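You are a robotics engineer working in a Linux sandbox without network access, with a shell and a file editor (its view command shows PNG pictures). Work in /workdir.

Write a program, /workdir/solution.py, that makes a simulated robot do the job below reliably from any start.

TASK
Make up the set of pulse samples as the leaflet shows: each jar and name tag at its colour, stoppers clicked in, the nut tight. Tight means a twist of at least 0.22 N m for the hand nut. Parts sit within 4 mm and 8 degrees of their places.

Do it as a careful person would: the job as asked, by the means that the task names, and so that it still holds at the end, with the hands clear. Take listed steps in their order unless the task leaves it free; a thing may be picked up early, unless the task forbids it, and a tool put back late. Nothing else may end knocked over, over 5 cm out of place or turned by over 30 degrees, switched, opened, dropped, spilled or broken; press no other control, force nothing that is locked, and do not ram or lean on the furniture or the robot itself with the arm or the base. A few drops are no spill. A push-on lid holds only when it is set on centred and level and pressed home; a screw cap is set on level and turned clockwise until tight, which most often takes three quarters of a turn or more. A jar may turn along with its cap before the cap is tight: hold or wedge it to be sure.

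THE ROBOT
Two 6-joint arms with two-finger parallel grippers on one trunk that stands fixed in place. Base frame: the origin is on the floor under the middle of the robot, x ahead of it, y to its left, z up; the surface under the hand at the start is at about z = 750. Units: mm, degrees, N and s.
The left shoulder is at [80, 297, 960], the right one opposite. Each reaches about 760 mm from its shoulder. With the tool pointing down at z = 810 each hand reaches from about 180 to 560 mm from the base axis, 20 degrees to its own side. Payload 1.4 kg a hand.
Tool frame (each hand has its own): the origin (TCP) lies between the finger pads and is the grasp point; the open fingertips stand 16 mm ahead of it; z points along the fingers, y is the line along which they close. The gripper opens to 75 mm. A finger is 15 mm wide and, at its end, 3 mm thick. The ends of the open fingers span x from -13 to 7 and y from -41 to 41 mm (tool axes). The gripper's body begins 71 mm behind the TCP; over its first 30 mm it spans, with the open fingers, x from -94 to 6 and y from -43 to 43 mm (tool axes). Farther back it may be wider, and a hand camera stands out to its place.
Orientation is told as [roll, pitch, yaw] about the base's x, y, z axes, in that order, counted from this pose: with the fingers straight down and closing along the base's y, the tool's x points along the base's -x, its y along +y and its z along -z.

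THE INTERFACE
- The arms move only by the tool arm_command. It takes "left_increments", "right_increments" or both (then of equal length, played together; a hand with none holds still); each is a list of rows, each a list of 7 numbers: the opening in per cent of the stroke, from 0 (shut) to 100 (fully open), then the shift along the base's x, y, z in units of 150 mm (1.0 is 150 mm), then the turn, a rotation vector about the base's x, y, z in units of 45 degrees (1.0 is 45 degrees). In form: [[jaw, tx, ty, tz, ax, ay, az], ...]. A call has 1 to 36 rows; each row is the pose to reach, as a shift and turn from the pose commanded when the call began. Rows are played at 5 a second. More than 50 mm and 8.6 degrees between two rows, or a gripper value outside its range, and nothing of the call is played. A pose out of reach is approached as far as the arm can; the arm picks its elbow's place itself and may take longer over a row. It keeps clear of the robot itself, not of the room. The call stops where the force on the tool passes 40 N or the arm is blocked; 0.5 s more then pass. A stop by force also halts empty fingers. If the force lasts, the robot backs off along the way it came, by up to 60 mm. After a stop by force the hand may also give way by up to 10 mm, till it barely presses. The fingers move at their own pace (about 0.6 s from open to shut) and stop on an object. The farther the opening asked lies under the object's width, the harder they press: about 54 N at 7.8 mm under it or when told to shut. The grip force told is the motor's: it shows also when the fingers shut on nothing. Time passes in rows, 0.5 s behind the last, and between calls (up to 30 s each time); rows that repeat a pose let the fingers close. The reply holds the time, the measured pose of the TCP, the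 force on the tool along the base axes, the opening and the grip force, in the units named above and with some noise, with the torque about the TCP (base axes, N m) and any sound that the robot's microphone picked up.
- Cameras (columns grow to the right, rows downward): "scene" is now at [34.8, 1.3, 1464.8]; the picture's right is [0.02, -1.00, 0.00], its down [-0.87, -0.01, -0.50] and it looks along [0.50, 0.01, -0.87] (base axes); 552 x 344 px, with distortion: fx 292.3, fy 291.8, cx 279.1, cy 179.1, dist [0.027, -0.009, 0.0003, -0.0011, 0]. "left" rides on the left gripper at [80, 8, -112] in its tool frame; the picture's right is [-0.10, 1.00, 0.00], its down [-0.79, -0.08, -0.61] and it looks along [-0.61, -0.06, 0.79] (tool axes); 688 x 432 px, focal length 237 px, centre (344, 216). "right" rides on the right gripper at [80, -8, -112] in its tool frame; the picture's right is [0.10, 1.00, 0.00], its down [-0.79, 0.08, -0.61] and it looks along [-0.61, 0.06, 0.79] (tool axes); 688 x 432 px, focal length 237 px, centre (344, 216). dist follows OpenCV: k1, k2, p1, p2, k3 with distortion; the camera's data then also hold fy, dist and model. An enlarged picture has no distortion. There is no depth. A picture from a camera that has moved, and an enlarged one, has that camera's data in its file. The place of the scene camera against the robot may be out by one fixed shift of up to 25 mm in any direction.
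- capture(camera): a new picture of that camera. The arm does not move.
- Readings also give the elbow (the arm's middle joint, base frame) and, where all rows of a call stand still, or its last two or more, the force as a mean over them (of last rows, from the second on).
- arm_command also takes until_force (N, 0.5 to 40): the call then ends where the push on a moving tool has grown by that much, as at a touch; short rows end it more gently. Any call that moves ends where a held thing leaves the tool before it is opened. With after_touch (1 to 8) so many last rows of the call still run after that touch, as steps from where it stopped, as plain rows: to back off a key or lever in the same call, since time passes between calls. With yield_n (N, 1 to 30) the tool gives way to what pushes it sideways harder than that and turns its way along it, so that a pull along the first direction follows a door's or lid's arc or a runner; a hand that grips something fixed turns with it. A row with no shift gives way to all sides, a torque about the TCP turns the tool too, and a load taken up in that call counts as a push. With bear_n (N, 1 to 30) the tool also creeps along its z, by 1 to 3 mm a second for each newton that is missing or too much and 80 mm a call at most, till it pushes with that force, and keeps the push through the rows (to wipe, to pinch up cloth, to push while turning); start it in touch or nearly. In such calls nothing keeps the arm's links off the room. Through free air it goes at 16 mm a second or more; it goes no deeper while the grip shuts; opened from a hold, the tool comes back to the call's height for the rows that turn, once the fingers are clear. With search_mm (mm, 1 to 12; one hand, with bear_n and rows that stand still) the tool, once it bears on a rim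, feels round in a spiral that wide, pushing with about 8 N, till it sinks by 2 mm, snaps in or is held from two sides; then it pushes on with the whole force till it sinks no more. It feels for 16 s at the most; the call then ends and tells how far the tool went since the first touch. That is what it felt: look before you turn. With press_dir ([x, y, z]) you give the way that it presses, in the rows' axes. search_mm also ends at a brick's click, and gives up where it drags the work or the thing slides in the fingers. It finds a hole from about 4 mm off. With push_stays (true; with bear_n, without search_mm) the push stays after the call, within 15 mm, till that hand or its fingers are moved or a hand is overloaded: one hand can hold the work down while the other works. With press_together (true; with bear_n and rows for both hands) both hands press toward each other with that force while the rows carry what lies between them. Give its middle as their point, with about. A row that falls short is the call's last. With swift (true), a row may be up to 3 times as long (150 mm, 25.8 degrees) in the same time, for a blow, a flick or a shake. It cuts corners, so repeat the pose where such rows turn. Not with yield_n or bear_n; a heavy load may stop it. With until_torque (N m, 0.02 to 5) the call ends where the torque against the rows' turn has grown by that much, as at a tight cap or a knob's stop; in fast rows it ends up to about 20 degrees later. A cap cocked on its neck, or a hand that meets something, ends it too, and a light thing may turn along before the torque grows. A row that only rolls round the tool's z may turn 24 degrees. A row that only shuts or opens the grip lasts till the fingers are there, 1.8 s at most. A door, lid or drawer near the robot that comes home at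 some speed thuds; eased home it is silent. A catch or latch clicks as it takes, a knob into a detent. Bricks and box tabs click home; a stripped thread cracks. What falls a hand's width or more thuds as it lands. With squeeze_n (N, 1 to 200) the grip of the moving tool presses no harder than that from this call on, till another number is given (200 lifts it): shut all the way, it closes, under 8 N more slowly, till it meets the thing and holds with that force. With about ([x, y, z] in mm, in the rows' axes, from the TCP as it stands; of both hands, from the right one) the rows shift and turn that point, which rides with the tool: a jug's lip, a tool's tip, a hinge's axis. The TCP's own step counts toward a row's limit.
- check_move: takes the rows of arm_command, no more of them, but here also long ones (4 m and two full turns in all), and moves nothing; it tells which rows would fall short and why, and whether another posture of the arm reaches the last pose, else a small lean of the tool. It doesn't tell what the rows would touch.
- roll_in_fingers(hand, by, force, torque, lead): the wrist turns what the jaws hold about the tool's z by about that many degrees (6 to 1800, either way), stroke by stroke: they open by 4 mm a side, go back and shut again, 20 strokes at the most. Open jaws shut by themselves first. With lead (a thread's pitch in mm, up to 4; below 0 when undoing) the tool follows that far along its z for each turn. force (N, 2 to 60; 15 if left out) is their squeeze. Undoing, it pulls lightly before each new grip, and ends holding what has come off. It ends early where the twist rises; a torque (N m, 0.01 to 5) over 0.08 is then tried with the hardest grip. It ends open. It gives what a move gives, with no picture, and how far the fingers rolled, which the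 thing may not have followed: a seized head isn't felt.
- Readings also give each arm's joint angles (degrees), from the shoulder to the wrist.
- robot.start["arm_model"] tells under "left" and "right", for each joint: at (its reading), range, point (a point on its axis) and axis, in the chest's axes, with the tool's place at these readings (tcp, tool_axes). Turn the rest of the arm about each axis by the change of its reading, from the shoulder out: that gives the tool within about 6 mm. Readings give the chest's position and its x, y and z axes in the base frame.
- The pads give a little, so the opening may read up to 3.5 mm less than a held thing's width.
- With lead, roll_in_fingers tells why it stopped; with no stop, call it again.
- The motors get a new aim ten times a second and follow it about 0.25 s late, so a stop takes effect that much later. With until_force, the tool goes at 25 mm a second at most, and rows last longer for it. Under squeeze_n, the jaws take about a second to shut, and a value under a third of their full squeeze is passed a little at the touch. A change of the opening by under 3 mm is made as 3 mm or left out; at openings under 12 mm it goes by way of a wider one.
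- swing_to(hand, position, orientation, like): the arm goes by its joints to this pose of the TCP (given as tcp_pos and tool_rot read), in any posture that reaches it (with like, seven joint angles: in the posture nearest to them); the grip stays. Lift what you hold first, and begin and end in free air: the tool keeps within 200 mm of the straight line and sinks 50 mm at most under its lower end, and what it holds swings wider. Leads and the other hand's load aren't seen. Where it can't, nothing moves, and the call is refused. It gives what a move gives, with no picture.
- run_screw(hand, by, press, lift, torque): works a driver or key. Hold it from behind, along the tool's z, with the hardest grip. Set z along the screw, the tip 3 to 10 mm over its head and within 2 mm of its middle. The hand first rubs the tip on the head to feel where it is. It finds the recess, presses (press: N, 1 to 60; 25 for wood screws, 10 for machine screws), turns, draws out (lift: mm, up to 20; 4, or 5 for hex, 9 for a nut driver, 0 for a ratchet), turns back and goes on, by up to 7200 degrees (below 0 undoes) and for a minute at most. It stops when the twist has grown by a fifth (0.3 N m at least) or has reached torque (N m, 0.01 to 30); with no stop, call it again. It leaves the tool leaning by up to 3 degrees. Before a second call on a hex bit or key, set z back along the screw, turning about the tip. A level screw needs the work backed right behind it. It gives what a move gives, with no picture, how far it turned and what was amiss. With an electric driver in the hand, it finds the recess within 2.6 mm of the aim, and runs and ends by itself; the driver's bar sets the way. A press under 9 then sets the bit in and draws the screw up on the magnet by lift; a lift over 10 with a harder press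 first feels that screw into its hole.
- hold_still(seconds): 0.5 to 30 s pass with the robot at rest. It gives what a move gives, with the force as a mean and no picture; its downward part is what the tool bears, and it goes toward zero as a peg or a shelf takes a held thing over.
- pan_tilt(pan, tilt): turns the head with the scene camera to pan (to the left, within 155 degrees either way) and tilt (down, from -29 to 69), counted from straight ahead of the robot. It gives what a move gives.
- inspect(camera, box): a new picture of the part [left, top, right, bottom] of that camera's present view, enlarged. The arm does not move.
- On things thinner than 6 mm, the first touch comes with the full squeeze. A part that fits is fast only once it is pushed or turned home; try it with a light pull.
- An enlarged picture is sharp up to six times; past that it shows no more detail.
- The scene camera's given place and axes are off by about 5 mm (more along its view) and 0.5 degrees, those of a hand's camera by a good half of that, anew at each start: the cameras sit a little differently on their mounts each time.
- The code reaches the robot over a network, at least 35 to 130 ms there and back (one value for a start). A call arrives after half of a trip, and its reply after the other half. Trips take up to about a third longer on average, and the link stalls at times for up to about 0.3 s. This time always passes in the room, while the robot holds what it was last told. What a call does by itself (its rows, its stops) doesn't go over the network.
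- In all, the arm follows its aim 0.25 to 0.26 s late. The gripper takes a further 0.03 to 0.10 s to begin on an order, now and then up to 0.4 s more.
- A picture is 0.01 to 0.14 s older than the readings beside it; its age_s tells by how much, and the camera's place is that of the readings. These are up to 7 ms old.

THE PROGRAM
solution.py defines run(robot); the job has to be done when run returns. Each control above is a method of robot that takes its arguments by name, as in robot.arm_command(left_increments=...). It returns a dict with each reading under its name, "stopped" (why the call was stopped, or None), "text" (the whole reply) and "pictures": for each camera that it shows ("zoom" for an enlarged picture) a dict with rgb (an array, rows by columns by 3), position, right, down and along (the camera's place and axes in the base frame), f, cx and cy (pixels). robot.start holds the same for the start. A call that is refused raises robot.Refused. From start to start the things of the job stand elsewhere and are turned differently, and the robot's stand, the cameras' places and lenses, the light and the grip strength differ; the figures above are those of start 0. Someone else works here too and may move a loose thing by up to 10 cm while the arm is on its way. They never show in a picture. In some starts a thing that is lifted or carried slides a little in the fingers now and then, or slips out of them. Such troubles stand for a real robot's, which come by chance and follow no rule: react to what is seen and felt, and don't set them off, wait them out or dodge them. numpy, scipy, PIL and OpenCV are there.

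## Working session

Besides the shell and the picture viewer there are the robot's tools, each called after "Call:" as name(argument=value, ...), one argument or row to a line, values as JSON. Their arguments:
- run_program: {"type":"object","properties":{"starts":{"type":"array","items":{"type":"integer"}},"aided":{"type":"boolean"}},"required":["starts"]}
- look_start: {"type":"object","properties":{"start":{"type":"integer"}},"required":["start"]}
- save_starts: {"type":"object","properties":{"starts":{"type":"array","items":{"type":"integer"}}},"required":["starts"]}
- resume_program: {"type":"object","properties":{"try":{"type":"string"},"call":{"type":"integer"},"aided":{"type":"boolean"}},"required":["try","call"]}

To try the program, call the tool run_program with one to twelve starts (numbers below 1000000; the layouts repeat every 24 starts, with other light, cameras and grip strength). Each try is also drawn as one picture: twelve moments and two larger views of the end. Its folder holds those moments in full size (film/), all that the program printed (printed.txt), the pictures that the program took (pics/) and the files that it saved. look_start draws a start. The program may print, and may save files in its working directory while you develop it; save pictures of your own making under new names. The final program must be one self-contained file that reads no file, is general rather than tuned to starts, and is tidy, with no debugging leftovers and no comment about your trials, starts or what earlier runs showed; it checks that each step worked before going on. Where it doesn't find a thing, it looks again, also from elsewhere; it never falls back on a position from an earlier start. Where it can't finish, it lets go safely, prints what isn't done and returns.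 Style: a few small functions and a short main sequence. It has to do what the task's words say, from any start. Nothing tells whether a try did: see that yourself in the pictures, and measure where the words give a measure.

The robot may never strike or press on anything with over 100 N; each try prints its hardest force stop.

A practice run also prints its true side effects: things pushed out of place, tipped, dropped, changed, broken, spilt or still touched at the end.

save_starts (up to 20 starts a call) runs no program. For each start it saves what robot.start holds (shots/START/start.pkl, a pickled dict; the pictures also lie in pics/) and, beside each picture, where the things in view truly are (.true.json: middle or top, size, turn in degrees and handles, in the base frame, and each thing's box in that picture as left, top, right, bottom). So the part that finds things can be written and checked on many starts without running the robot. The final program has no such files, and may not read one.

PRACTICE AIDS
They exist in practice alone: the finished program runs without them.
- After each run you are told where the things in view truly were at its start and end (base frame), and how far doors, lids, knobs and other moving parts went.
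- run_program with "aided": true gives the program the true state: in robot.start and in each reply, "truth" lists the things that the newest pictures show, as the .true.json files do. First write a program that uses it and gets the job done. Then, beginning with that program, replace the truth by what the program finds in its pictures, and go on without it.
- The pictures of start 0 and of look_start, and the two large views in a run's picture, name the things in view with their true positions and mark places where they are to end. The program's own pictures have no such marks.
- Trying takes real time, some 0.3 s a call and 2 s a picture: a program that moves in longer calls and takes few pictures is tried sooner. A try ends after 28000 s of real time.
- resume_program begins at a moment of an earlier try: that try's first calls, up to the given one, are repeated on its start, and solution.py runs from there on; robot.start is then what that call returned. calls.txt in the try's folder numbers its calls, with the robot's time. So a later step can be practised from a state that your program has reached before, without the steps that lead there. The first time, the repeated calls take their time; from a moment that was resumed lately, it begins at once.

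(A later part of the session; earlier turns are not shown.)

```bash
cd /workdir && cat src/c_arm.py src/d_scene.py
```

```text
# ---------------------------------------------------------------- an arm

class Arm:
    """One arm: its chain of joints, the errors of that chain, and moves that allow for the joints' friction."""

    JOINTS = [0, 1, 3, 4, 5, 6]
    # How far off each may be: base shift and turn, joint zeros, tool shift and turn, and the joints' play.
    DOUBT = np.r_[25, 25, 10, np.radians([0.6, 1.2, 0.1, 3, 1, 1, 3, 3, 3]), 1, 1, 1,
                  np.radians([0.3, 0.3, 0.3] + [0.04] * 6)]
    PLAY = np.radians([0.14, 0.04, 0.03, 0.06, 0.07, 0.09])
    SAG = np.radians([0, 0.37, 0, 0.72, 0, 0])  # how far each link droops when it is held out level
    STIFFNESS = np.array([80, 80, 80, 10, 10, 10]) * 1e3  # N mm / rad
    WRIST = np.array([0, 0, 0, 1, 1, 1])

    def __init__(self, robot, name):
        self.robot, self.name, self.side = robot, name, 1 if name == "left" else -1
        model = robot.start["arm_model"][name]
        chest = frame(robot.start["chest axes"], robot.start["chest position"])
        self.zero = np.radians(model["at"])[self.JOINTS]
        self.limits = np.radians(np.add(model["range"], [3, -3]))[self.JOINTS]
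        self.points = apply(chest, model["point"])[self.JOINTS]
        axes = np.array(model["axis"])[self.JOINTS] @ chest[:3, :3].T
        self.axes = axes / np.linalg.norm(axes, axis=1)[:, None]
        self.home = chest @ frame(model["tool_axes"], model["tcp"])
        self.read_mount = inverse(self.home) @ camera_pose(robot.start["pictures"][name])
        self.mount = self.read_mount
        self.errors, self.sightings = np.zeros(len(self.DOUBT)), []
        self.friction = np.radians([[0.45, 1.2, 1.0, 0.75, 0.65, 0.65], [0.45, 1.5, 1.2, 0.7, 0.65, 0.65]])
        self.way, self.jaw, self.parked, self.balance = np.zeros(6), 100.0, False, 0.0
        self.part, self.held = None, np.eye(4)  # the part in the hand, and its pose in the tool's frame
        self.heard, self.failures = "", []  # the sounds of this carry; the tool's poses at which a step has failed
        self.note(robot.start)
        self.aim = self.joints

    def chain(self, joints):
        """The pose that the robot reads at these joint angles, and its Jacobian."""
        link, axes, points = np.eye(4), [], []
        for axis, point, angle in zip(self.axes, self.points, joints - self.zero):
            axes.append(link[:3, :3] @ axis)
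            points.append(apply(link, point))
            step = pose(turn=axis * angle)
            step[:3, 3] = point - step[:3, :3] @ point
            link = link @ step
        link = link @ self.home
        return link, np.r_[np.cross(axes, link[:3, 3] - np.array(points)).T, np.transpose(axes)]

    def corrections(self, errors, way):
        shoulder = pose(self.points[0])
        return (shoulder @ pose(errors[:3], errors[3:6]) @ inverse(shoulder),
                errors[6:12] - (self.PLAY + errors[18:]) * way, pose(errors[12:15], errors[15:18]))

    def sag(self, joints):
        return self.SAG * np.sin(np.cumsum(joints) - joints[0])

    def tool(self, joints=None, way=None, errors=None):
        """Where the tool truly is, as far as the calibration knows."""
        joints = self.joints if joints is None else joints
        base, zeros, flange = self.corrections(self.errors if errors is None else errors,
                                               self.way if way is None else way)
        return base @ self.chain(joints + zeros + self.sag(joints))[0] @ flange

    def solve(self, goal, joints=None):
        """The joint readings that bring the tool truly to a pose, and how far they fall short (mm)."""
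        base, zeros, flange = self.corrections(self.errors, self.way)
        if joints is None:
            joints = np.r_[-self.side * self.heading(goal[:3, 3]), np.radians([45, 65, 55, 90, 0])]
        goal, weight = inverse(base) @ goal @ inverse(flange), np.repeat([1, 200], 3)
        for _ in range(25):
            now, jacobian = self.chain(joints + zeros + self.sag(joints))
            error, jacobian = gap(now, goal) * weight, jacobian * weight[:, None]
            if np.abs(error).max() < 0.005:
                break
            step = np.linalg.solve(jacobian.T @ jacobian + 4 * np.eye(6), jacobian.T @ error)
            joints = np.clip(joints + step / max(1, np.abs(step).max() / 0.5), *self.limits.T)
        return joints, np.abs(error).max()

    def nearest(self, goal, bend=30):
        """This pose, drawn toward the shoulder or else tilted outward, till the arm reaches it with its elbow bent."""
        ray = goal[:2, 3] - self.points[0, :2]
        x, y = ray / np.linalg.norm(ray)
        steps = [(-k * x, -k * y, 0, 0, 0, 0) for k in range(0, max(int(np.linalg.norm(ray)) - 260, 1), 8)]
        for step in np.array(steps + [(0, 0, 0, k * y, -k * x, 0) for k in np.radians(range(4, 45, 4))]):
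            joints, short = self.solve(moved(goal, step))
            if short < 0.1 and joints[2] > bend * DEG:
                return moved(goal, step)
        return goal

    def loaded(self):
        """Whether the fingers are still kept apart by the part that they took, be it only by its neck."""
        return self.part is not None and self.width > 0.6 * self.part.width

    def heading(self, point):
        return np.arctan2(point[1] - self.points[0, 1], point[0] - self.points[0, 0])

    def note(self, reply):
        """Takes in the readings of a reply."""
        joints = np.radians(reply[self.name + "_joint angles"])[self.JOINTS]
        read, jacobian = self.chain(joints)
        self.joints = joints + np.linalg.pinv(jacobian[:3]) @ (reply[self.name + "_tcp_pos"] - read[:3, 3])
        self.width = reply[self.name + "_width"]
        self.heard += str(reply.get("heard") or "")

    def play(self, commands, jaws=None, **options):
        """Plays commanded joint angles, one row each, and returns the last reply.

        The straighter the elbow, the slower it has to move for the tool to stay where it is read.
        """
        rows, last = [], self.aim
        for joints, jaw in zip(commands, jaws or [self.jaw] * len(commands)):
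            step = gap(self.chain(last)[0], self.chain(joints)[0])
            count = int(max(np.linalg.norm(step[:3]) / 44, np.linalg.norm(step[3:]) / (8.2 * DEG),
                            abs(joints[2] - last[2]) / (joints[2] * last[2]) * 12)) + 1
            rows += [(last + (joints - last) * (k + 1) / count, jaw) for k in range(count)]
            last = joints
        self.parked = False
        for first in range(0, len(rows), 36):
            start, units = self.chain(self.aim)[0], np.repeat([150, 45 * DEG], 3)
            steps = [[float(jaw), *(gap(start, self.chain(joints)[0]) / units).tolist()]
                     for joints, jaw in rows[first:first + 36]]
            reply = self.robot.arm_command(**{self.name + "_increments": steps}, **options)
            self.note(reply)
            self.aim, self.jaw = rows[first:first + 36][-1]
            if reply["stopped"] or "out of reach" in reply["text"]:
                self.swing(self.tool(), self.joints)
                if "until_torque" not in options:
                    raise Trouble(f"a move of the {self.name} arm fell short: {reply['stopped'] or 'out of reach'}")
                break
        return reply

    def shifts(self, joints):
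        """How the turn of each joint shifts the part in the hand, or else the tool."""
        tool, jacobian = self.chain(joints)
        return jacobian[:3] + np.cross(jacobian[3:].T, tool[:3, :3] @ self.held[:3, 3]).T

    def bearing(self, joints, push=0.0):
        """The command at which the arm rests at these joint angles, carries its load and pushes down (N)."""
        load = self.part.weight if self.part else 0.0
        return (joints + (self.friction[0] - self.friction[1]) / 2 * (1 - self.WRIST)
                + self.shifts(joints)[2] * (load - push) / self.STIFFNESS)

    def follow(self, path, hold=4, free=True, **options):
        """Leads the joints along a path, each commanded ahead by what its friction will take."""
        commands, last, push = [], self.joints, np.zeros(6)
        for joints in path:
            push = np.clip(push + (joints - last) / (0.08 * DEG), -1, 1)
            self.way = np.clip(self.way + (joints - last) / self.PLAY, -1, 1)
            commands.append(self.bearing(joints) + push * self.friction.mean(0))
            last = joints
        before = self.joints
        reply = self.play(commands + commands[-1:] * hold, **options)
        if free and hold >= 3 and not reply["stopped"]:
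            short = np.clip((last - self.joints) * push, -0.6 * DEG, 0.6 * DEG) * (np.abs(last - before) > 0.4 * DEG)
            self.friction = np.maximum(self.friction + 0.2 * short * [push == 1, push == -1], 0.1 * DEG)
        return reply

    def route(self, goals, pace):
        """Joint angles along straight lines through the goals, easing in and out of each."""
        path, start, joints = [], self.tool(), self.joints
        for goal in goals:
            step = gap(start, goal)
            turn = np.abs(self.solve(goal, joints)[0] - joints).max()
            count = int(max(np.linalg.norm(step[:3]), 5 * max(turn, np.linalg.norm(step[3:])) / DEG) / pace) + 1
            for share in np.arange(1, count + 1) / count:
                eased = 0.5 * share + 0.25 * (1 - np.cos(np.pi * share))
                joints, short = self.solve(moved(start, step * eased), joints)
                path.append(joints)
            path += [joints] * (2 if goal is not goals[-1] else 0)
            if short > 8:
                raise Trouble(f"the {self.name} arm cannot reach {goal[:3, 3].round()}")
            start = goal
        return path

    def move(self, *goals, pace=25.0, **options):
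        """Takes the tool through these poses, by about pace mm a row."""
        return self.follow(self.route(goals, pace), **options)

    def rock(self, command, strength=2.0, rows=18):
        """Rocks the wrist round a command, less and less, which frees it of its friction."""
        wave = np.sign(np.sin((np.arange(rows)[:, None] + [0, 0, 0, 0.5, 1.5, 0.5]) * np.pi / 2))
        size = np.linspace(strength, 0.5, rows)[:, None] * self.friction.mean(0) * self.WRIST
        self.way = self.way * (1 - self.WRIST)
        self.play([*(command + wave * size), command])

    def dip(self, joints):
        """The turn of the shoulder that lowers the tool by a millimetre, and the shift that this gives."""
        shift = self.shifts(joints)[:, 1]
        return np.eye(6)[1] / -shift[2], shift / -shift[2]

    def sink(self, depth):
        """Lowers the tool by the shoulder alone, which keeps it on a known path."""
        turn = self.dip(self.joints)[0]
        command = self.bearing(self.joints + turn * depth) + np.sign(turn) * self.friction.mean(0)
        step = (command - self.aim) * (1 - self.WRIST)
        self.play([self.aim + step * min(k / 7, 1) for k in range(2, 11)])

    def over(self, goal):
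        """How far the held part, or else the tool, is over a pose."""
        return (self.tool() @ self.held)[2, 3] - goal[2, 3]

    def miss(self, goal):
        """The shift (x, y) and turn by which the shoulder alone would miss a pose with the held part or the tool."""
        error = gap(self.tool() @ self.held, goal)
        return np.r_[(error[:3] + self.dip(self.joints)[1] * error[2])[:2], error[5]]

    def nudge(self, miss):
        """The turns of the wrist that make up for a miss, with that of the shoulder that keeps the height."""
        shifts, (turn, slope) = self.shifts(self.joints)[:, 3:], self.dip(self.joints)
        effect = np.r_[(shifts + np.outer(slope, shifts[2]))[:2], self.chain(self.joints)[1][5:, 3:]]
        step = np.linalg.solve(effect, miss)
        return np.r_[0, 0, 0, step] + turn * (shifts[2] @ step)

    def trim(self, goal, within, angle=3.0):
        """Turns the wrist till the miss of a pose is small."""
        command = self.bearing(self.joints)
        for k in range(4):
            miss = self.miss(goal)
            DEBUG(f'      trim {k} {miss[:2]} {self.over(goal):.1f} {miss[2]/DEG:.2f}')
            if np.linalg.norm(miss[:2]) < within and abs(miss[2]) < angle * DEG:
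                break
            command = command + self.nudge(miss) * self.WRIST * (0.8 if k else 1)
            self.rock(command)

    def descend(self, goal, within):
        """Sinks to the height of a pose, asking for more each time that friction leaves it short."""
        extra = 0.0
        for _ in range(3):
            if self.over(goal) > within and extra < 5:
                self.sink(self.over(goal) + extra)
                extra += 0.7 * self.over(goal)
                DEBUG(f'      descend {self.over(goal):.1f}')

    def press(self, force):
        """Pushes straight down with a force (N) on what the hand bears on, and eases off again."""
        self.play([self.bearing(self.joints, force * share) for share in (0.25, 0.5, 0.75, 1, 1, 1, 1, 0.5, 0.1)])

    def open_to(self, width, **options):
        """Sets the fingers to an opening (mm) while the arm stays where it is."""
        return self.play([self.bearing(self.joints)] * 4, [np.clip(width / 0.75, 0, 100)] * 4, **options)

    def swing(self, goal, like=None):
        """A quick move through free air, after which the commanded pose is known again."""
        joints = self.solve(goal, like)[0]
        command = self.chain(joints)[0]
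        self.note(self.robot.swing_to(hand=self.name, position=command[:3, 3].tolist(),
                                      orientation=to_angles(command).tolist(),
                                      like=np.insert(joints / DEG, 2, 0).tolist()))
        self.aim, self.parked = joints, False

    def fly(self, goal):
        """Swings to a pose; where the robot finds no way there, by way of the air before the shoulder."""
        try:
            self.swing(goal)
        except self.robot.Refused:
            self.swing(pointing((330, 300 * self.side, 980), 0, 0))
            self.swing(goal)

    def park(self):
        """Takes the hand up and out to its side, clear of the work and of the scene camera's view."""
        if not self.parked:
            here = self.tool()
            if here[2, 3] < 910:
                self.move(self.nearest(raised(here, 920 - here[2, 3]), 50), hold=0)
            self.fly(pointing((60, 500 * self.side, 990), 85 * DEG * self.side, 0))
            self.parked = True

    def look(self, point=None, zoom=1.0):
        """A picture from the hand camera, enlarged around a point if one is given."""
        if point is None:
            picture = self.robot.capture(camera=self.name)["pictures"][self.name]
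            self.balance = balance_of(picture)
        else:
            picture = enlarge(self.robot, self.name, apply(inverse(self.tool() @ self.mount), point), zoom)
        read, jacobian = self.chain(self.joints)
        shown = camera_pose(picture) @ inverse(self.read_mount)
        self.joints = self.joints + np.linalg.solve(jacobian, gap(read, shown))
        return View(picture, self.tool() @ self.mount, self.balance, self.tool(), self.width)

    def find_fingers(self):
        """Learns where the camera sits from its picture of the open fingers; True if they were clear."""
        view = self.look(apply(self.tool(), (0, 0, -10)), 2.6)
        bare = View(view.lens, self.read_mount)
        guess = np.eye(4)
        for reaches in ((26, 18, 12), (8, 5, 3, 3)):
            guess, share, _ = fit(bare, finger_outline(), guess, (6, 6, 6, 0.2, 0.2, 0.2), reaches)
        if share > 0.6:
            self.mount = inverse(guess) @ self.read_mount
        return share > 0.6

    def learn(self, camera):
        """Fits the arm's errors anew, with one more true pose of its camera."""
        self.sightings.append((self.joints, self.way, camera))

        def misfit(errors):
            gaps = [gap(self.tool(joints, way, errors) @ self.mount, seen) for joints, way, seen in self.sightings]
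            return np.r_[(gaps / np.repeat([0.7, 0.17 * DEG], 3)).ravel(), errors / self.DOUBT]

        self.errors = least_squares(misfit, self.errors, x_scale=self.DOUBT, max_nfev=8).x


def calibrate(arm, tray):
    """Looks at the tray from a range of postures and learns the arm's errors from it."""
    # The tool's place before the tray's middle (x, y to the arm's side, z), its heading, tilt and lean.
    stands = ((-110, 140, 170, 0, 0, 0), (-60, 200, 135, -35, 5, 12), (-110, 30, 130, 0, 20, -15),
              (-20, 40, 150, -35, 25, 0), (-150, 190, 120, 10, -8, -12), (-10, 170, 125, -50, 12, -10),
              (-70, -20, 125, 20, 22, 12), (-70, 120, 115, 25, 10, 0))
    fingers, arm.sightings = False, []
    for x, y, z, heading, tilt, lean in stands:
        place = apply(tray, (x, y * arm.side, z))
        goal = pointing(place, heading * DEG * arm.side, tilt * DEG) @ pose(turn=(lean * DEG * arm.side, 0, 0))
        if arm.solve(goal)[1] > 0.1:
            continue
        if not fingers:
            arm.fly(goal)
            arm.open_to(75)
            fingers = arm.find_fingers()
            arm.jaw = 0
        arm.move(goal, hold=5)
        view = arm.look()
        guess = swivel(view, TRAY, tray, 9 if not arm.sightings else 3)
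        seen, share, count = fit(view, TRAY, guess, (30, 30, 30, 6, 6, 6), (8, 6, 4, 3, 2, 2))
        if share > 0.55 and count > 200:
            arm.learn(tray @ inverse(seen) @ view.camera)
    arm.park()
    if not fingers or len(arm.sightings) < 4:
        raise Trouble(f"the {arm.name} hand camera cannot make out its fingers and the tray")


# ---------------------------------------------------------------- the scene camera

def table_grid(height, step):
    """Points of a level grid over the whole work area."""
    xs, ys = np.arange(190, 830, step), np.arange(-720, 760, step)
    return np.stack(np.broadcast_arrays(xs[:, None], ys[None], float(height)), -1)


def patches(view, mask, height):
    """The patches of a mask, laid onto a level plane; each is a list of points, the largest comes first."""
    grid = table_grid(height, 2.0)
    laid = (view.sample(view.pixels(grid), mask.astype(np.float32)) > 0.5) & view.shows(grid)
    laid = cv2.morphologyEx(laid.astype(np.uint8), cv2.MORPH_CLOSE, np.ones((3, 3)))
    rims = sorted(cv2.findContours(laid, cv2.RETR_EXTERNAL, cv2.CHAIN_APPROX_NONE)[0], key=cv2.contourArea)
    return [grid[cv2.drawContours(0 * laid, [rim], 0, 1, -1) > 0][:, :2] for rim in rims[:-4:-1] if len(rim) > 60]


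def lengthwise(patch, height):
    """The pose in the middle of a long patch, with y along it."""
    across = np.linalg.eigh(np.cov(patch.T))[1][:, 0]
    return at(*patch.mean(0), height, np.arctan2(across[1] * np.sign(across[0]), abs(across[0])))


def clearest(views, point):
    """The view that has this point nearest to its middle."""
    return min(views, key=lambda view: np.abs(2 * view.pixels(point) / view.image.shape[1::-1] - 1).max())


def misses(missed, where):
    """How often a hand has looked at a place in vain."""
    return sum(np.linalg.norm(where[:2, 3] - place) < 25 for place in missed)


def hunt(views, part, free, missed):
    """The best place for a part on the free cells of the table's grid, and its score.

    A place at which a hand has looked in vain is taken only for want of another.
    """
    grid = table_grid(TABLE + part.foot + 0.7 * part.height, 4.0)
    share = np.max([view.sample(view.pixels(grid), view.face(part.colour)) * view.shows(grid) for view in views], 0)
    share = cv2.GaussianBlur(share * free, (0, 0), 2.0)
    found = [(None, 0.0)]
    for point in grid[(share > 0.2) & (share == cv2.dilate(share, np.ones((9, 9))))]:
        where, score = part.find(clearest(views, point), at(*point[:2], TABLE + part.foot), 28)
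        cell = np.clip(np.round((where[:2, 3] - grid[0, 0, :2]) / 4).astype(int), 0, np.array(free.shape) - 1)
        trust = 0.1 ** misses(missed, where)
        found.append((where, min(score, part.clear + (score - part.clear) * trust) * free[tuple(cell)]))
    return max(found, key=lambda entry: entry[1])


def table_top(view):
    """Which cells of the table's grid lie on the mat."""
    grid = table_grid(TABLE, 4.0)
    mat = np.linalg.norm(tint(view.image) - tint(shade("mat")), axis=-1) < 0.06
    hull = cv2.convexHull(((patches(view, mat, TABLE)[0] - grid[0, 0, :2])[:, ::-1] / 4).astype(np.int32))
    return cv2.erode(cv2.fillConvexPoly(np.zeros(grid.shape[:2], np.uint8), hull, 1), np.ones((5, 5))) > 0


def leaflet(view, tray):
    """The leaflet as an obstacle: a wall over the front edge of the white patch behind the tray."""
    paper = (view.face("white") > 0.3) & (view.image.mean(-1) > shade("mat").mean() + 0.15)
    for patch in patches(view, paper, TABLE):
        if len(patch) > 2000 and abs(patch[:, 1].mean() - tray[1, 3]) < 350 and patch[:, 0].mean() > tray[0, 3]:
            hull = cv2.convexHull(patch.astype(np.float32))[:, 0]
            edges = np.stack([hull, np.roll(hull, 1, 0)], 1)
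            front = max(edges, key=lambda e: abs(e[0, 1] - e[1, 1]) * (e[:, 0].mean() < patch[:, 0].mean()))
            wall = lengthwise(np.linspace(*front, 3), TABLE)
            places = apply(inverse(wall), np.c_[patch, 0 * patch[:, 0]])
            sides = np.percentile(places[places[:, 0] < 25, 1], [0, 100])
            return [solid(wall @ at(100, sides.mean()), 100, np.ptp(sides) / 2, 0, 330)]
    return []


class Head:
    """The scene camera, with the error of its given pose as far as the tray reveals it."""

    def __init__(self, robot):
        self.robot = robot
        self.shift, self.twist, self.balance = np.eye(4), np.eye(4), 0.0
        self.camera = camera_pose(robot.start["pictures"]["scene"])

    def look(self, point=None, zoom=1.0):
        if point is None:
            picture = self.robot.capture(camera="scene")["pictures"]["scene"]
            self.balance = balance_of(picture)
        else:
            picture = enlarge(self.robot, "scene", apply(inverse(self.camera), point), zoom)
        self.camera = self.shift @ camera_pose(picture) @ self.twist
        return View(picture, self.camera, self.balance)

    def find_tray(self, last):
        """The tray's pose, from the long wood-coloured patch and then from its rings and slots."""
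        view = self.look()
        wood = patches(view, tint(view.image) @ np.float32([1, 0, -1]) > 0.45, TRAY_TOP)
        guesses = [lengthwise(patch, TRAY_TOP) @ at(16, -8) for patch in wood]
        for guess in guesses if last is None else [last, *guesses]:
            view = self.look(guess[:3, 3], 2.6)
            if last is None:
                guess, spread = swivel(view, TRAY, guess, 3), (30, 30, 20, 0.4, 0.4, 5)
            else:
                guess, spread = shuffle(view, TRAY, guess), (10, 10, 0.1, 0.01, 0.01, 3)
            seen, share, _ = fit(view, TRAY, guess, spread, (6, 4, 3, 2, 2))
            if share > (0.45 if last is None else 0.25):
                return seen
        return None

    def align(self, seen):
        """Takes the tray as level and at its true height, which corrects the camera; returns its pose."""
        tray = at(*seen[:2, 3], TRAY_TOP, yaw_of(seen))
        given = inverse(self.shift) @ self.camera @ inverse(self.twist)
        self.camera = tray @ inverse(seen) @ self.camera
        self.shift = pose(self.camera[:3, 3] - given[:3, 3])
        self.twist = inverse(self.shift @ given) @ self.camera
        return tray
```

```bash
cd /workdir && cat src/e_bench.py src/f_plan.py
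```

```text
# ---------------------------------------------------------------- the bench

class Bench:
    """The robot and all that it knows about the things before it."""

    def __init__(self, robot):
        self.robot, self.head = robot, Head(robot)
        # What is worth another try: a failed step, a refused call, or a picture with nothing in it to fit.
        self.setbacks = (Trouble, robot.Refused, ValueError, IndexError, cv2.error)
        self.arms = [Arm(robot, "left"), Arm(robot, "right")]
        self.jars = [Jar(f"{c} jar", c, at(0, y, POCKET_FLOOR)) for c, y in POCKET_Y.items()]
        self.stoppers = [Stopper(f"stopper of the {jar.name}", "white", raised(jar.home, 53)) for jar in self.jars]
        self.tags = [Tag(f"{c} name tag", c, at(SLOT_X, y, SLOT_FLOOR)) for c, y in POCKET_Y.items()]
        self.bar, self.nut = Bar("keeper bar", "brown", at(z=BAR_TOP - 10)), Nut("hand nut", "black", at(z=BAR_TOP + 8))
        self.parts = [*self.jars, *self.stoppers, *self.tags, self.bar, self.nut]
        self.tray, self.table, self.leaflet, self.stands, self.missed = None, None, [], {}, []

    def solids(self, *without):
        """All obstacles but the table and these parts."""
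        result = [solid(self.tray @ at(x=-13), 48, 222, 0, 0), solid(self.tray, 0, 0, 8, 54),
                  solid(self.tray, 0, 0, 4, 82), solid(at(), 182, 435, 0, 875),
                  *(solid(at(*arm.points[0]), 0, 0, 60, 200) for arm in self.arms), *self.leaflet]
        for part in self.parts:
            result += self.stands.get(part, [])
            part = part.fallen or part
            if part.pose is not None and part not in without:
                result += part.solids(part.pose)
        return np.array(result)

    def on_tray(self, where):
        x, y, _ = apply(inverse(self.tray), where[:3, 3])
        return -61 < x < 35 and abs(y) < 222

    def free(self, margin):
        """Which cells of the table's grid are in reach and have this much room round them, over the tags' holders."""
        grid = table_grid(TRAY_TOP - 1, 4.0)
        room = distances(self.solids(), grid.reshape(-1, 3)).min(1).reshape(grid.shape[:2])
        rays = np.array([grid[..., :2] - arm.points[0, :2] for arm in self.arms])
        lengths = np.linalg.norm(rays, axis=-1)
        ahead = (lengths < REACH) & (rays[..., 0] > 0.42 * lengths)  # farther to the side stands the parked arm
        return self.table & (room > margin) & ahead.any(0)

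    def survey(self):
        """Clears the scene camera's view and finds the tray and the parts."""
        for arm in self.arms:
            arm.park()
        seen = self.head.find_tray(self.tray)
        if seen is None:
            raise Trouble("the tray is not to be seen")
        before, self.tray = self.tray, self.head.align(seen) if self.tray is None else seen
        wide = self.head.look()
        if before is None:
            self.table, self.leaflet = table_top(wide), leaflet(wide, self.tray)
        views = [self.head.look(np.array([x, y, TABLE]), 2.6) for x in (320, 600) for y in (430, 0, -430)]
        for part in self.parts:
            last, part.pose, part.fallen = part.pose, self.tray @ part.home if part.done else None, None
            guess = None if part.done or last is None else self.tray @ inverse(before) @ last
            if guess is not None and self.on_tray(guess):
                where, score = part.find(clearest(views, guess[:3, 3]), guess, 6)
                part.pose = where if score > part.clear else None
        self.search([wide], views)
        for part in self.lost():  # one that got out of the hand may have dropped into its place
            home = self.tray @ part.home
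            if part.handled and not misses(self.missed, home):
                where, score = part.find(clearest(views, home[:3, 3]), home, 6)
                part.pose = where if score > part.clear - 0.06 else None

    def look_around(self):
        """Looks for lost parts from other sides, with the hand cameras, whose poses the tray corrects."""
        for arm in self.arms:
            views = []
            for x, y, heading, tilt in ((330, 480, 10, -10), (420, 300, -10, -10), (360, 100, -25, -10),
                                        (305, 265, -90, 22)):
                arm.fly(pointing((x, y * arm.side, 980), heading * DEG * arm.side, tilt * DEG))
                view = arm.look()
                seen, share, count = fit(view, TRAY, swivel(view, TRAY, self.tray, 4.5), (2, 2, 2, 0.5, 0.5, 0.5))
                fix = self.tray @ inverse(seen) if share > 0.45 and count > 120 else np.eye(4)
                views.append(View(view.lens, fix @ view.camera, arm.balance, fix @ view.tool, view.opening))
            arm.park()
            self.search(views, views)

    def lost(self):
        return [part for part in self.parts if part.pose is None and not part.fallen]

    def search(self, wide_views, views):
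        """Searches the whole table in these views for the parts whose place is not known."""
        for part in sorted(self.lost(), key=lambda p: (p.rank, p.colour in ("black", "white"), p.colour)):
            if part is self.bar:
                guesses = [lengthwise(patch, TABLE + part.foot) for wide in wide_views
                           for patch in patches(wide, wide.face("brown") > 0.4, TABLE + 22)]
                found = [part.find(clearest(views, guess[:3, 3]), guess, 14) for guess in guesses]
                where, score = max([(None, 0.0), *found], key=lambda entry: entry[1])
            else:
                where, score = hunt(views, part, self.free(part.room), self.missed)
            DEBUG('   search', part.name, round(score, 2), None if where is None else where[:3, 3])
            if part in self.jars and score < (0.5 if part.handled else part.clear):
                fallen = FallenJar(part)
                fallen.pose, more = hunt(views, fallen, self.free(fallen.room), self.missed)
                DEBUG('   search', fallen.name, round(more, 2), None if fallen.pose is None else (fallen.pose[:3, 3], yaw_of(fallen.pose) / DEG))
                part.fallen = fallen if more > max(score + 0.1, fallen.clear) else None
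            if score > part.clear and not part.fallen:
                part.pose, self.stands[part] = where, part.stand(where)


# ---------------------------------------------------------------- planning

def gripper_points(opening):
    """Points on the outside of the fingers, the gripper's body and its camera, in the tool's frame."""
    points = [(x, side * (opening / 2 + thickness), z) for z in np.linspace(-60, 16, 20) for side in (1, -1)
              for x in np.linspace(max(finger_back(z), -94), 6, int((6 - finger_back(z)) / 9) + 2)
              for thickness in (0, finger_thickness(z))]
    points += [(x, y, -62) for x in np.linspace(-94, 6, 9) for y in np.linspace(-45, 45, 9)]
    points += [(x, y, z) for x in (-94, 8) for y in np.linspace(-45, 45, 7) for z in (-85, -110, -135)]
    points += [(x, y, z) for x, z in ((25, -122), (45, -120), (68, -117), (80, -110), (91, -103), (106, -123))
               for y in (-22, -8, 8, 22)]
    return np.array(points)


def strain(arm, tool):
    """How awkward a pose is for the arm; infinite where it, or the air over it, is out of reach."""
    joints, short = arm.solve(tool)
    if short > 0.1 or (np.minimum(joints - arm.limits[:, 0], arm.limits[:, 1] - joints) < 2 * DEG).any():
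        return np.inf
    above, short = arm.solve(raised(tool, np.clip(865 - tool[2, 3], 25, 45)), joints)
    elbow = min(joints[2], above[2]) / DEG
    if short > 0.1 or elbow < 22:
        return np.inf
    repeats = sum(np.abs(gap(tool, failed) / np.repeat([15, 12 * DEG], 3)).max() < 1 for failed in arm.failures)
    return max(45 - elbow, 0) ** 2 / 10 + (joints[5] / DEG / 60) ** 2 + 6 * repeats


def crowding(solids, points):
    """The cost of how near these points come to the obstacles and the table; infinite if they touch."""
    room = np.r_[distances(solids, points).min(0), points[:, 2].min() - TABLE + 0.5]
    return np.inf if room.min() < 1 else (np.maximum(8 - room, 0) ** 2).sum() / 5


def stance(arm, part, grip, where, solids, points):
    """The cost of holding a part at a pose, and that pose; a round part that stands is turned as suits best."""
    best, free = (np.inf, where), part.round or where[2, 2] < 0.5
    near = solids[distances(solids, np.array([[*where[:2, 3], 0]]))[0] < 200]
    near = near if len(near) else solids[:1]
    facing = arm.heading(where[:3, 3]) - yaw_of(where @ grip @ DOWN)
    sightline = np.linspace(arm.mount[:3, 3], (0, 0, PAD), 14)[:-2]
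    for turn in (0, 15, -15, 30, -30, 45, -45, 60, -60, 80, -80, 100, -100) if free else (0,):
        turned = moved(where, np.r_[np.zeros(5), free * (facing + turn * DEG)])
        cost = crowding(near, apply(turned @ grip, points))
        cost += (distances(near, apply(turned @ grip, sightline)).min(1) <= 0).sum() ** 2
        if cost + (turn / 70) ** 2 < best[0]:
            best = min(best, (cost + strain(arm, turned @ grip), turned), key=lambda entry: entry[0])
    return best


def best_carry(bench, part, start, goal, limit=np.inf):
    """The cheapest way to take a part from one pose to another: (cost, arm, grip, start, goal), or None."""
    solids, points, best = bench.solids(part), gripper_points(part.width + 2 * part.play), None
    for arm in bench.arms:
        for cost, grip in part.grips(arm.side):
            cost, ends = cost * (part.fussy if bench.on_tray(goal) else 1), []
            for where in (goal, start):
                if cost < limit:
                    more, turned = stance(arm, part, grip, where, solids, points)
                    cost, ends = cost + more, [turned] + ends
            if cost < limit:
                limit, best = cost, (cost, arm, grip, *ends)
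    return best


def free_spot(bench, x, y):
    """The roomy place on the table that is nearest to a point."""
    spots = table_grid(TABLE, 4.0)[bench.free(60)]
    return at(*spots[np.linalg.norm(spots[:, :2] - (x, y), axis=1).argmin()])


def rests(bench, part):
    """Places where a part may be set down between two holds."""
    if isinstance(part, Tag):
        slots = [bench.tray @ tag.home for tag in bench.tags]
        return [slot for slot in slots if distances(bench.solids(), raised(slot, 20)[None, :3, 3]).min() > 3]
    if isinstance(part, FallenJar):
        spot = free_spot(bench, 350, np.copysign(350, part.pose[1, 3]))
        return [spot @ at(z=part.foot, yaw=yaw * DEG) for yaw in range(0, 360, 30)]
    return [free_spot(bench, 300, 0), free_spot(bench, 330, np.clip(part.pose[1, 3], -150, 150))] if part.round else []


def plan(bench, part):
    """The next carry for a part: to its place or, where that is awkward, to a rest on the way; None if there is none.

    The place for a fallen jar is one on the table, upright.
    """
    goal = bench.tray @ part.home
    if isinstance(part, FallenJar):
        goal = free_spot(bench, 480, np.copysign(430, part.pose[1, 3])) @ inverse(part.lie)
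    best = best_carry(bench, part, part.pose, goal)
    limit = best[0] - RELAY_COST if best else np.inf
    for rest in rests(bench, part) if limit > 0 else []:
        if np.linalg.norm(gap(rest, part.pose)[:2]) > 50 and np.linalg.norm(gap(rest, goal)[:3]) > 5:
            first = best_carry(bench, part, part.pose, rest, limit)
            second = first and best_carry(bench, part, rest, goal, limit - first[0])
            if second:
                limit, best = first[0] + second[0], first
    return best and best[1:]
```

```bash
cd /workdir && cat src/g_carry.py src/h_nut.py src/i_main.py
```

```text
# ---------------------------------------------------------------- carrying

def travel(bench, arm, goal, opening=0.0):
    """Takes the tool up, across and down to a pose, no higher than the things under its way call for."""
    for other in bench.arms:
        if other is not arm:
            other.park()
    if arm.parked:
        with suppress(bench.robot.Refused):
            arm.fly(arm.nearest(raised(goal, 950 - goal[2, 3]), 55))
    points, solids, start = gripper_points(max(opening, arm.width))[::2], bench.solids(), arm.tool()
    if arm.part:
        points, solids = np.r_[points, apply(arm.held, arm.part.underside())], bench.solids(arm.part)
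    step, level = gap(start, goal) * [1, 1, 0, 1, 1, 1], min(start[2, 3], goal[2, 3])
    for share in np.linspace(0, 1, int(np.linalg.norm(step[:2]) / 15 + np.linalg.norm(step[3:]) / 0.15) + 2):
        spots = apply(moved(start, share * step), points)
        tops = np.where(distances(solids, spots * [1, 1, 0]) < 14, solids[:, -1], TABLE)
        level = max(level, start[2, 3] + (np.where(tops > 900, TABLE, tops).max(1) - spots[:, 2]).max() + 26)
    ways = [arm.nearest(raised(end, level - end[2, 3])) for end in (start, goal) if level > end[2, 3] + 2]
    arm.jaw = arm.jaw if arm.part else min(opening / 0.75, 100)
    arm.move(*ways, goal)


def close_up(bench, arm, point, zoom, *subjects):
    """An enlarged picture from a hand camera, which knows what may stand before these parts."""
    view = arm.look(point, zoom)
    view.mind(bench.solids(*subjects), point)
    return view


def sight(bench, arm, part, where, reach):
    """Where the hand camera sees a standing part, within reach of where it is thought to be."""
    view = close_up(bench, arm, apply(where, (0, 0, part.height / 2)), part.zoom, part)
    seen, share = part.spot(view, where, reach)
    if share < part.plain:
        raise Trouble(f"the {part.name} is not where it was")
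    if seen[:3, 1] @ where[:3, 1] < 0:
        part.pose = seen
        raise Rethink
    return seen


def check_hold(arm, view):
    """Measures the held part's pose in the tool's frame anew, allowing for a slide between the fingers."""
    part, guess, pads = arm.part, view.tool @ arm.held, view.tool @ at(z=PAD)
    yaw, seen, share = 0.01 if part.round else 3, guess, 0.0
    if part.steady:
        seen, share = part.locate(view, guess, (0.5, 0.5, 0.5, 0.4, 0.1, yaw), guess[None], held=True)
        ray = (guess[:3, 3] - view.eye) / np.linalg.norm(guess[:3, 3] - view.eye)
        seen[:3, 3] -= ray * (ray @ gap(guess, seen)[:3])
    if share < 0.7:
        turns = [(0, turn * DEG, 0) for turn in span(15, 3)]
        poses = around(pads, span(12, 2), (0,), range(-12, part.slide + 1, 2), turns) @ inverse(pads) @ guess
        slid, more = part.locate(view, guess, (3, 1, part.slide / 4, 1, 3, yaw), poses, held=True)
        if more > share + 0.1:
            seen, share = slid, more
    if share < 0.45 or not arm.loaded():
        raise Trouble(f"the {part.name} is not in the hand")
    arm.held = inverse(view.tool) @ seen


def close_in(arm, goal, over):
    """Lines the tool up at a height over a pose and takes it down there."""
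    above = withdrawn(goal, over)
    for _ in range(3):
        if np.linalg.norm(gap(arm.tool(), above)[:2]) > 3:
            arm.move(above, pace=10, hold=2)
            DEBUG("   above", gap(above, arm.tool())[:3])
    arm.move(withdrawn(goal, 1.5), pace=8)
    arm.trim(goal, 2)


def take_hold(bench, arm, part, grip, start):
    """Lowers the open fingers round a part and shuts them; returns where the part was seen."""
    over = part.height + 12 - apply(grip, (6, 0, 16))[2]
    travel(bench, arm, withdrawn(start @ grip, over), part.width + 2 * part.play)
    try:
        start = part.pose = sight(bench, arm, part, start, 12)
    except Trouble:
        bench.missed.append(start[:2, 3])
        raise
    for _ in range(3):
        close_in(arm, start @ grip, over - 4)
        arm.descend(start @ grip, part.leeway)
        with suppress(Trouble):  # at this range the part may be hidden
            seen = sight(bench, arm, part, start, 6)
            if np.linalg.norm(gap(start, seen)[:2]) < 7:
                start = part.pose = seen
        arm.descend(start @ grip, part.leeway + 0.7)
        DEBUG("   at grip", gap(start @ grip, arm.tool())[:3])
        if np.linalg.norm(gap(start @ grip, arm.tool())[:2]) < 5 and arm.over(start @ grip) < part.leeway + 2:
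            shut(arm, part)
            return start
        arm.move(withdrawn(arm.tool(), over - arm.over(start @ grip)), pace=8, hold=2)
    raise Trouble(f"the fingers do not get down round the {part.name}")


def shut(arm, part):
    arm.open_to(0)
    if not -5 < arm.width - part.width < 3.5:
        raise Trouble(f"the fingers have not got the {part.name} (opening {arm.width} mm)")


def pick(bench, arm, part, grip, start):
    """Takes hold of a part and lifts it clear."""
    start = take_hold(bench, arm, part, grip, start)
    arm.part, arm.held = part, inverse(arm.tool()) @ start
    arm.held[1, 3] -= apply(arm.held, apply(grip, (0, 0, PAD)))[1]
    arm.move(raised(arm.tool(), 22), pace=7, hold=0)
    before = arm.held
    if part is bench.bar or arm.width < part.width - 5:
        check_hold(arm, arm.look())
    if part is bench.bar and np.linalg.norm(gap(before, arm.held)[3:]) > 3.5 * DEG:
        raise Trouble("the bar tips in the fingers")


def take_aim(bench, arm, goal):
    """Looks at the held part and at its place in one picture, and returns where that place is seen."""
    part = arm.part
    jar = bench.jars[bench.stoppers.index(part)] if part in bench.stoppers else None
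    middle = apply(arm.tool() @ arm.held, np.array([0, 0, -5]) - np.array(part.stand_off) / 2)
    view = close_up(bench, arm, middle, part.aim_zoom, part, jar)
    check_hold(arm, view)
    if not bench.on_tray(goal):
        return goal
    tray, _, count = fit(view, TRAY, bench.tray, (3, 3, 1, 0.15, 0.15, 0.5), (12, 8, 5, 3, 2))
    DEBUG("   tray", gap(bench.tray, tray) / np.repeat([1, DEG], 3), count)
    if count < 20:
        raise Trouble("the tray is not where it was")
    goal = tray @ inverse(bench.tray) @ goal
    if jar:
        guess = raised(goal, -53)
        seen, share = jar.locate(view, guess, (2, 2, 0.02, 0.1, 0.1, 0.01), around(guess, span(2, 1), span(2, 1)))
        if share > 0.45:
            goal = at(*gap(guess, seen)[:3]) @ goal
    return goal


def hover(arm, mouth):
    """The tool's pose from which the shoulder alone takes the held part down to a pose."""
    joints = arm.solve(mouth @ inverse(arm.held))[0]
    return arm.tool(joints - 8 * arm.dip(joints)[0])


def enter(arm, mouth):
    """Lines the held part up with the mouth of its place and lowers it, rocking it on the rim; True if it went in."""
    arm.trim(mouth, 0.6, angle=3 if arm.part.round else 0.5)
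    depth = max(3, arm.part.entry / 6)
    arm.sink(arm.over(mouth) + 2 * depth)
    DEBUG('   sunk', gap(mouth, arm.tool() @ arm.held)[:3], arm.miss(mouth)[:2])
    command = arm.aim + (arm.bearing(arm.joints, 2) - arm.bearing(arm.joints)) * arm.WRIST
    heights = [np.inf] * 3
    while -depth < arm.over(mouth) < max(heights[-3:]) - 1 and len(heights) < 9:
        heights.append(arm.over(mouth))
        arm.rock(command, 3.5, 24)
        DEBUG('   rocked', gap(mouth, arm.tool() @ arm.held)[:3], arm.miss(mouth)[:2])
        command = command + arm.nudge(arm.miss(mouth)) + arm.dip(arm.joints)[0]
    return arm.over(mouth) < -depth


def seat(arm, goal, within):
    """Lowers the held part onto its seat, rocking it where it sticks; True if it got there."""
    for depth in (3, 6, 9):
        path = arm.route([raised(goal, -depth) @ inverse(arm.held)], 4)
        arm.follow(path, free=False)
        DEBUG('   lowered', gap(goal, arm.tool() @ arm.held)[:3])
        if arm.over(goal) > within:
            arm.rock(np.where(arm.WRIST, arm.bearing(path[-1]), arm.aim), 2.5, 14)
            DEBUG('   rocked', gap(goal, arm.tool() @ arm.held)[:3])
        if arm.over(goal) < within:
            return True
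    return False


def click(arm):
    """Presses the held stopper harder and harder; True once it is heard to snap in."""
    for force in (14, 20, 26, 32):
        if "snap" not in arm.heard:
            arm.press(force)
            DEBUG('   pressed', force, arm.heard, arm.tool()[:3, 3])
    return "snap" in arm.heard


def let_go(arm, part):
    """Opens the fingers round a part and lifts them clear of it."""
    arm.part, arm.held = None, np.eye(4)
    arm.open_to(part.width + 2 * part.play)
    arm.move(arm.nearest(withdrawn(arm.tool(), part.height + 12 - part.waist)), pace=9, hold=2)


def put(bench, arm, goal):
    """Carries the held part to a pose and works it into its seat there; returns where that seat is seen."""
    part = arm.part
    entry, stand_off = (part.entry, part.stand_off) if part in bench.tags or bench.on_tray(goal) else (0, (0, 0, 0))
    travel(bench, arm, hover(arm, raised(goal, entry) @ at(*stand_off)))
    for ahead, aside in ((0, 0), (0, 0), (-1.5, 0), (1.5, 0), (-3, 0), (0, 2), (0, -2)):
        aim = take_aim(bench, arm, goal)
        mouth = at(*apply(at(yaw=arm.heading(aim[:3, 3])), (ahead - part.creep, aside, entry))) @ aim
        error = gap(arm.tool(), hover(arm, mouth))
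        DEBUG('   hover error', error[:3], error[3:] / DEG)
        if np.linalg.norm(error[:3]) > 6 or np.linalg.norm(error[3:5]) > 2.5 * DEG:
            arm.move(hover(arm, mouth), pace=8)
        seated = (not entry or enter(arm, mouth)) and seat(arm, aim, part.slack)
        if seated and (not (isinstance(part, Stopper) and entry) or click(arm)) or "snap" in arm.heard:
            return aim
        arm.move(raised(arm.tool(), 4 - arm.over(mouth)), hover(arm, raised(aim, entry) @ at(*stand_off)), pace=6)
    raise Trouble(f"the {part.name} does not go in")


def carry(bench, part, arm, grip, start, goal):
    """Takes a part to a pose and checks that it stands there; where that fails, the part is put back."""
    DEBUG(part.name, arm.name, 'tilt', round(np.degrees(np.arccos(-grip[2, 2]))), start[:3, 3], '->', goal[:3, 3])
    arm.heard, part.handled = "", True
    try:
        pick(bench, arm, part, grip, start)
        part.pose = put(bench, arm, goal)
    except bench.setbacks as trouble:
        DEBUG("FAILED", trouble)
        arm.failures.append((goal if arm.part else start) @ grip)
        if arm.loaded() and "snap" not in arm.heard:
            put(bench, arm, part.pose)
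        raise
    finally:
        part.done = "snap" in arm.heard
        let_go(arm, part)
    if isinstance(part, FallenJar) and goal[2, 2] < 0.5:
        part, upright = part.jar, part.pose @ part.lie
        part.fallen, part.pose = None, at(*upright[:3, 3], arm.heading(upright[:3, 3]))
    if not part.done:
        part.pose = seen = sight(bench, arm, part, part.pose, 4 if bench.on_tray(goal) else 10)
        DEBUG("   rests", gap(bench.tray @ part.home if bench.on_tray(goal) else goal, seen)[:3])
        part.done = np.linalg.norm(gap(bench.tray @ part.home, seen)[:3]) < 7


# ---------------------------------------------------------------- tightening

def sweep(arm, grip, where):
    """The headings, in clockwise order, from which an arm can hold the nut on its post."""
    headings = arm.heading(where[:3, 3]) + np.radians(range(90, -91, -10))
    return [heading for heading in headings if strain(arm, at(*where[:3, 3], heading) @ grip) < 9]


def wind(arm, grip, where, heading, step, **options):
    """Takes the tool round the upright axis of a pose to a heading, by step degrees a row."""
    first, path, joints = yaw_of(arm.tool() @ inverse(grip)), [], arm.joints
    for turn in np.linspace(first, heading, int(abs(heading - first) / (step * DEG)) + 2)[1:]:
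        joints = arm.solve(at(*where[:3, 3], turn) @ grip, joints)[0]
        path.append(joints)
    return arm.follow(path, **options)


def wring(arm, grip, where, first):
    """Turns on in small steps from a heading; returns the wrist's twist once that is well over the one asked for."""
    for heading in first - np.radians(range(6, 60, 3)):
        twist = wind(arm, grip, where, heading, 1, free=False)[arm.name + "_wrist_torque"][2]
        DEBUG('   wring', round((first - heading) / DEG), twist)
        if twist > 2.3 * TIGHT:
            return twist
    return None


def run_down(bench, arm, grip, first, last):
    """Turns the nut stroke by stroke; returns the twist at which it is tight on the bar."""
    nut, resisted, twist = bench.nut, False, None
    where = take_hold(bench, arm, nut, grip, at(*nut.pose[:3, 3], first))
    for _ in range(int(3600 * DEG / (first - last)) + 4):
        if resisted:
            twist, resisted = wring(arm, grip, where, first), False
        else:
            resisted = wind(arm, grip, raised(where, -1), last, 8, free=False, until_torque=1.5 * TIGHT)["stopped"]
        where = raised(where, PITCH * (yaw_of(arm.tool() @ inverse(grip)) - first) / (360 * DEG))
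        DEBUG('   stroke', round(yaw_of(arm.tool() @ inverse(grip)) / DEG), [0], gap(where, arm.tool() @ inverse(grip))[:3])
        arm.open_to(nut.width + 2 * nut.play)
        wind(arm, grip, raised(where, 1), first, 8)
        view = close_up(bench, arm, apply(where, (0, 0, nut.height / 2)), nut.zoom, nut)
        seen, share = nut.locate(view, where, (0.5, 0.5, 3, 1, 1, 0.01), around(where, zs=span(4, 1)))
        if share > 0.5:
            where = raised(where, 0.6 * gap(where, seen)[2])
        nut.home = at(z=where[2, 3] - TRAY_TOP)
        DEBUG('   height', where[2, 3] - TRAY_TOP - BAR_TOP)
        if twist and where[2, 3] > TRAY_TOP + BAR_TOP + 3:
            raise Trouble("the nut jams over the bar")
        if twist:
            return twist
        shut(arm, nut)
    raise Trouble("the nut does not get tight")


def tighten(bench):
    """Screws the nut down with the arm that can turn it farthest."""
    grip = bench.nut.grip(15)
    sweeps = [(arm, sweep(arm, grip, bench.nut.pose)) for arm in bench.arms]
    arm, headings = max(sweeps, key=lambda entry: len(entry[1]))
    if len(headings) < 4:
        raise Trouble("no hand can turn the nut")
    try:
        return run_down(bench, arm, grip, headings[0], headings[-1])
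    finally:
        let_go(arm, bench.nut)


# ---------------------------------------------------------------- the job

def prepare(bench):
    """Finds the tray and the parts, and calibrates both arms."""
    bench.survey()
    tray = bench.tray
    for arm in bench.arms:
        calibrate(arm, tray)
    bench.survey()
    if np.linalg.norm(gap(tray, bench.tray)[:3]) > 4:
        raise Trouble("the tray has been moved")


def line_up(bench, parts):
    """The parts still to be fitted, the nearest round ones first; the stoppers, all alike, are dealt out likewise."""
    def remoteness(where):
        return np.inf if where is None else min(np.linalg.norm(where[:2, 3] - arm.points[0, :2]) for arm in bench.arms)

    todo = [part for part in parts if not part.done]
    if parts is bench.stoppers:
        for part, where in zip(todo[::-1], sorted((part.pose for part in todo), key=remoteness)):
            part.pose = where
    return sorted(todo, key=lambda part: remoteness(part.pose) if part.round else 0)


def fit_next(bench, parts):
    """Fits the first of these parts that a hand can get at, by way of rests where need be."""
    if bench.lost():
        bench.look_around()
    for part in line_up(bench, parts):
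        for _ in range(6):
            thing = part.fallen or part
            way = thing.pose is not None and plan(bench, thing)
            if not way:
                break
            with suppress(Rethink):
                carry(bench, thing, *way)
            if part.done:
                return
    raise Trouble("not found or not in reach: " + ", ".join(part.name for part in parts if not part.done))


def persist(bench, step, *arguments):
    """Does a step; after a failure it looks over the bench anew and tries again."""
    for attempt in range(8):
        try:
            if attempt:
                bench.survey()
            return step(bench, *arguments)
        except bench.setbacks as trouble:
            print("Setback:", trouble)
            DEBUG("SETBACK", trouble)
    raise Trouble("too many setbacks")


def assemble(bench):
    """The leaflet's steps, in their order."""
    for parts in (bench.jars, bench.stoppers, bench.tags, [bench.bar], [bench.nut]):
        while not all(part.done for part in parts):
            persist(bench, fit_next, parts)
    twist = persist(bench, tighten)
    print(f"The set is made up; the wrist read {twist:.2f} N m against the nut.")


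def run(robot):
    bench = Bench(robot)
    try:
        persist(bench, prepare)
        assemble(bench)
    except Trouble:
        print("Not done:", ", ".join([part.name for part in bench.parts if not part.done] + ["tightening the nut"]))
    for arm in bench.arms:
        with suppress(*bench.setbacks):
            arm.park()
```

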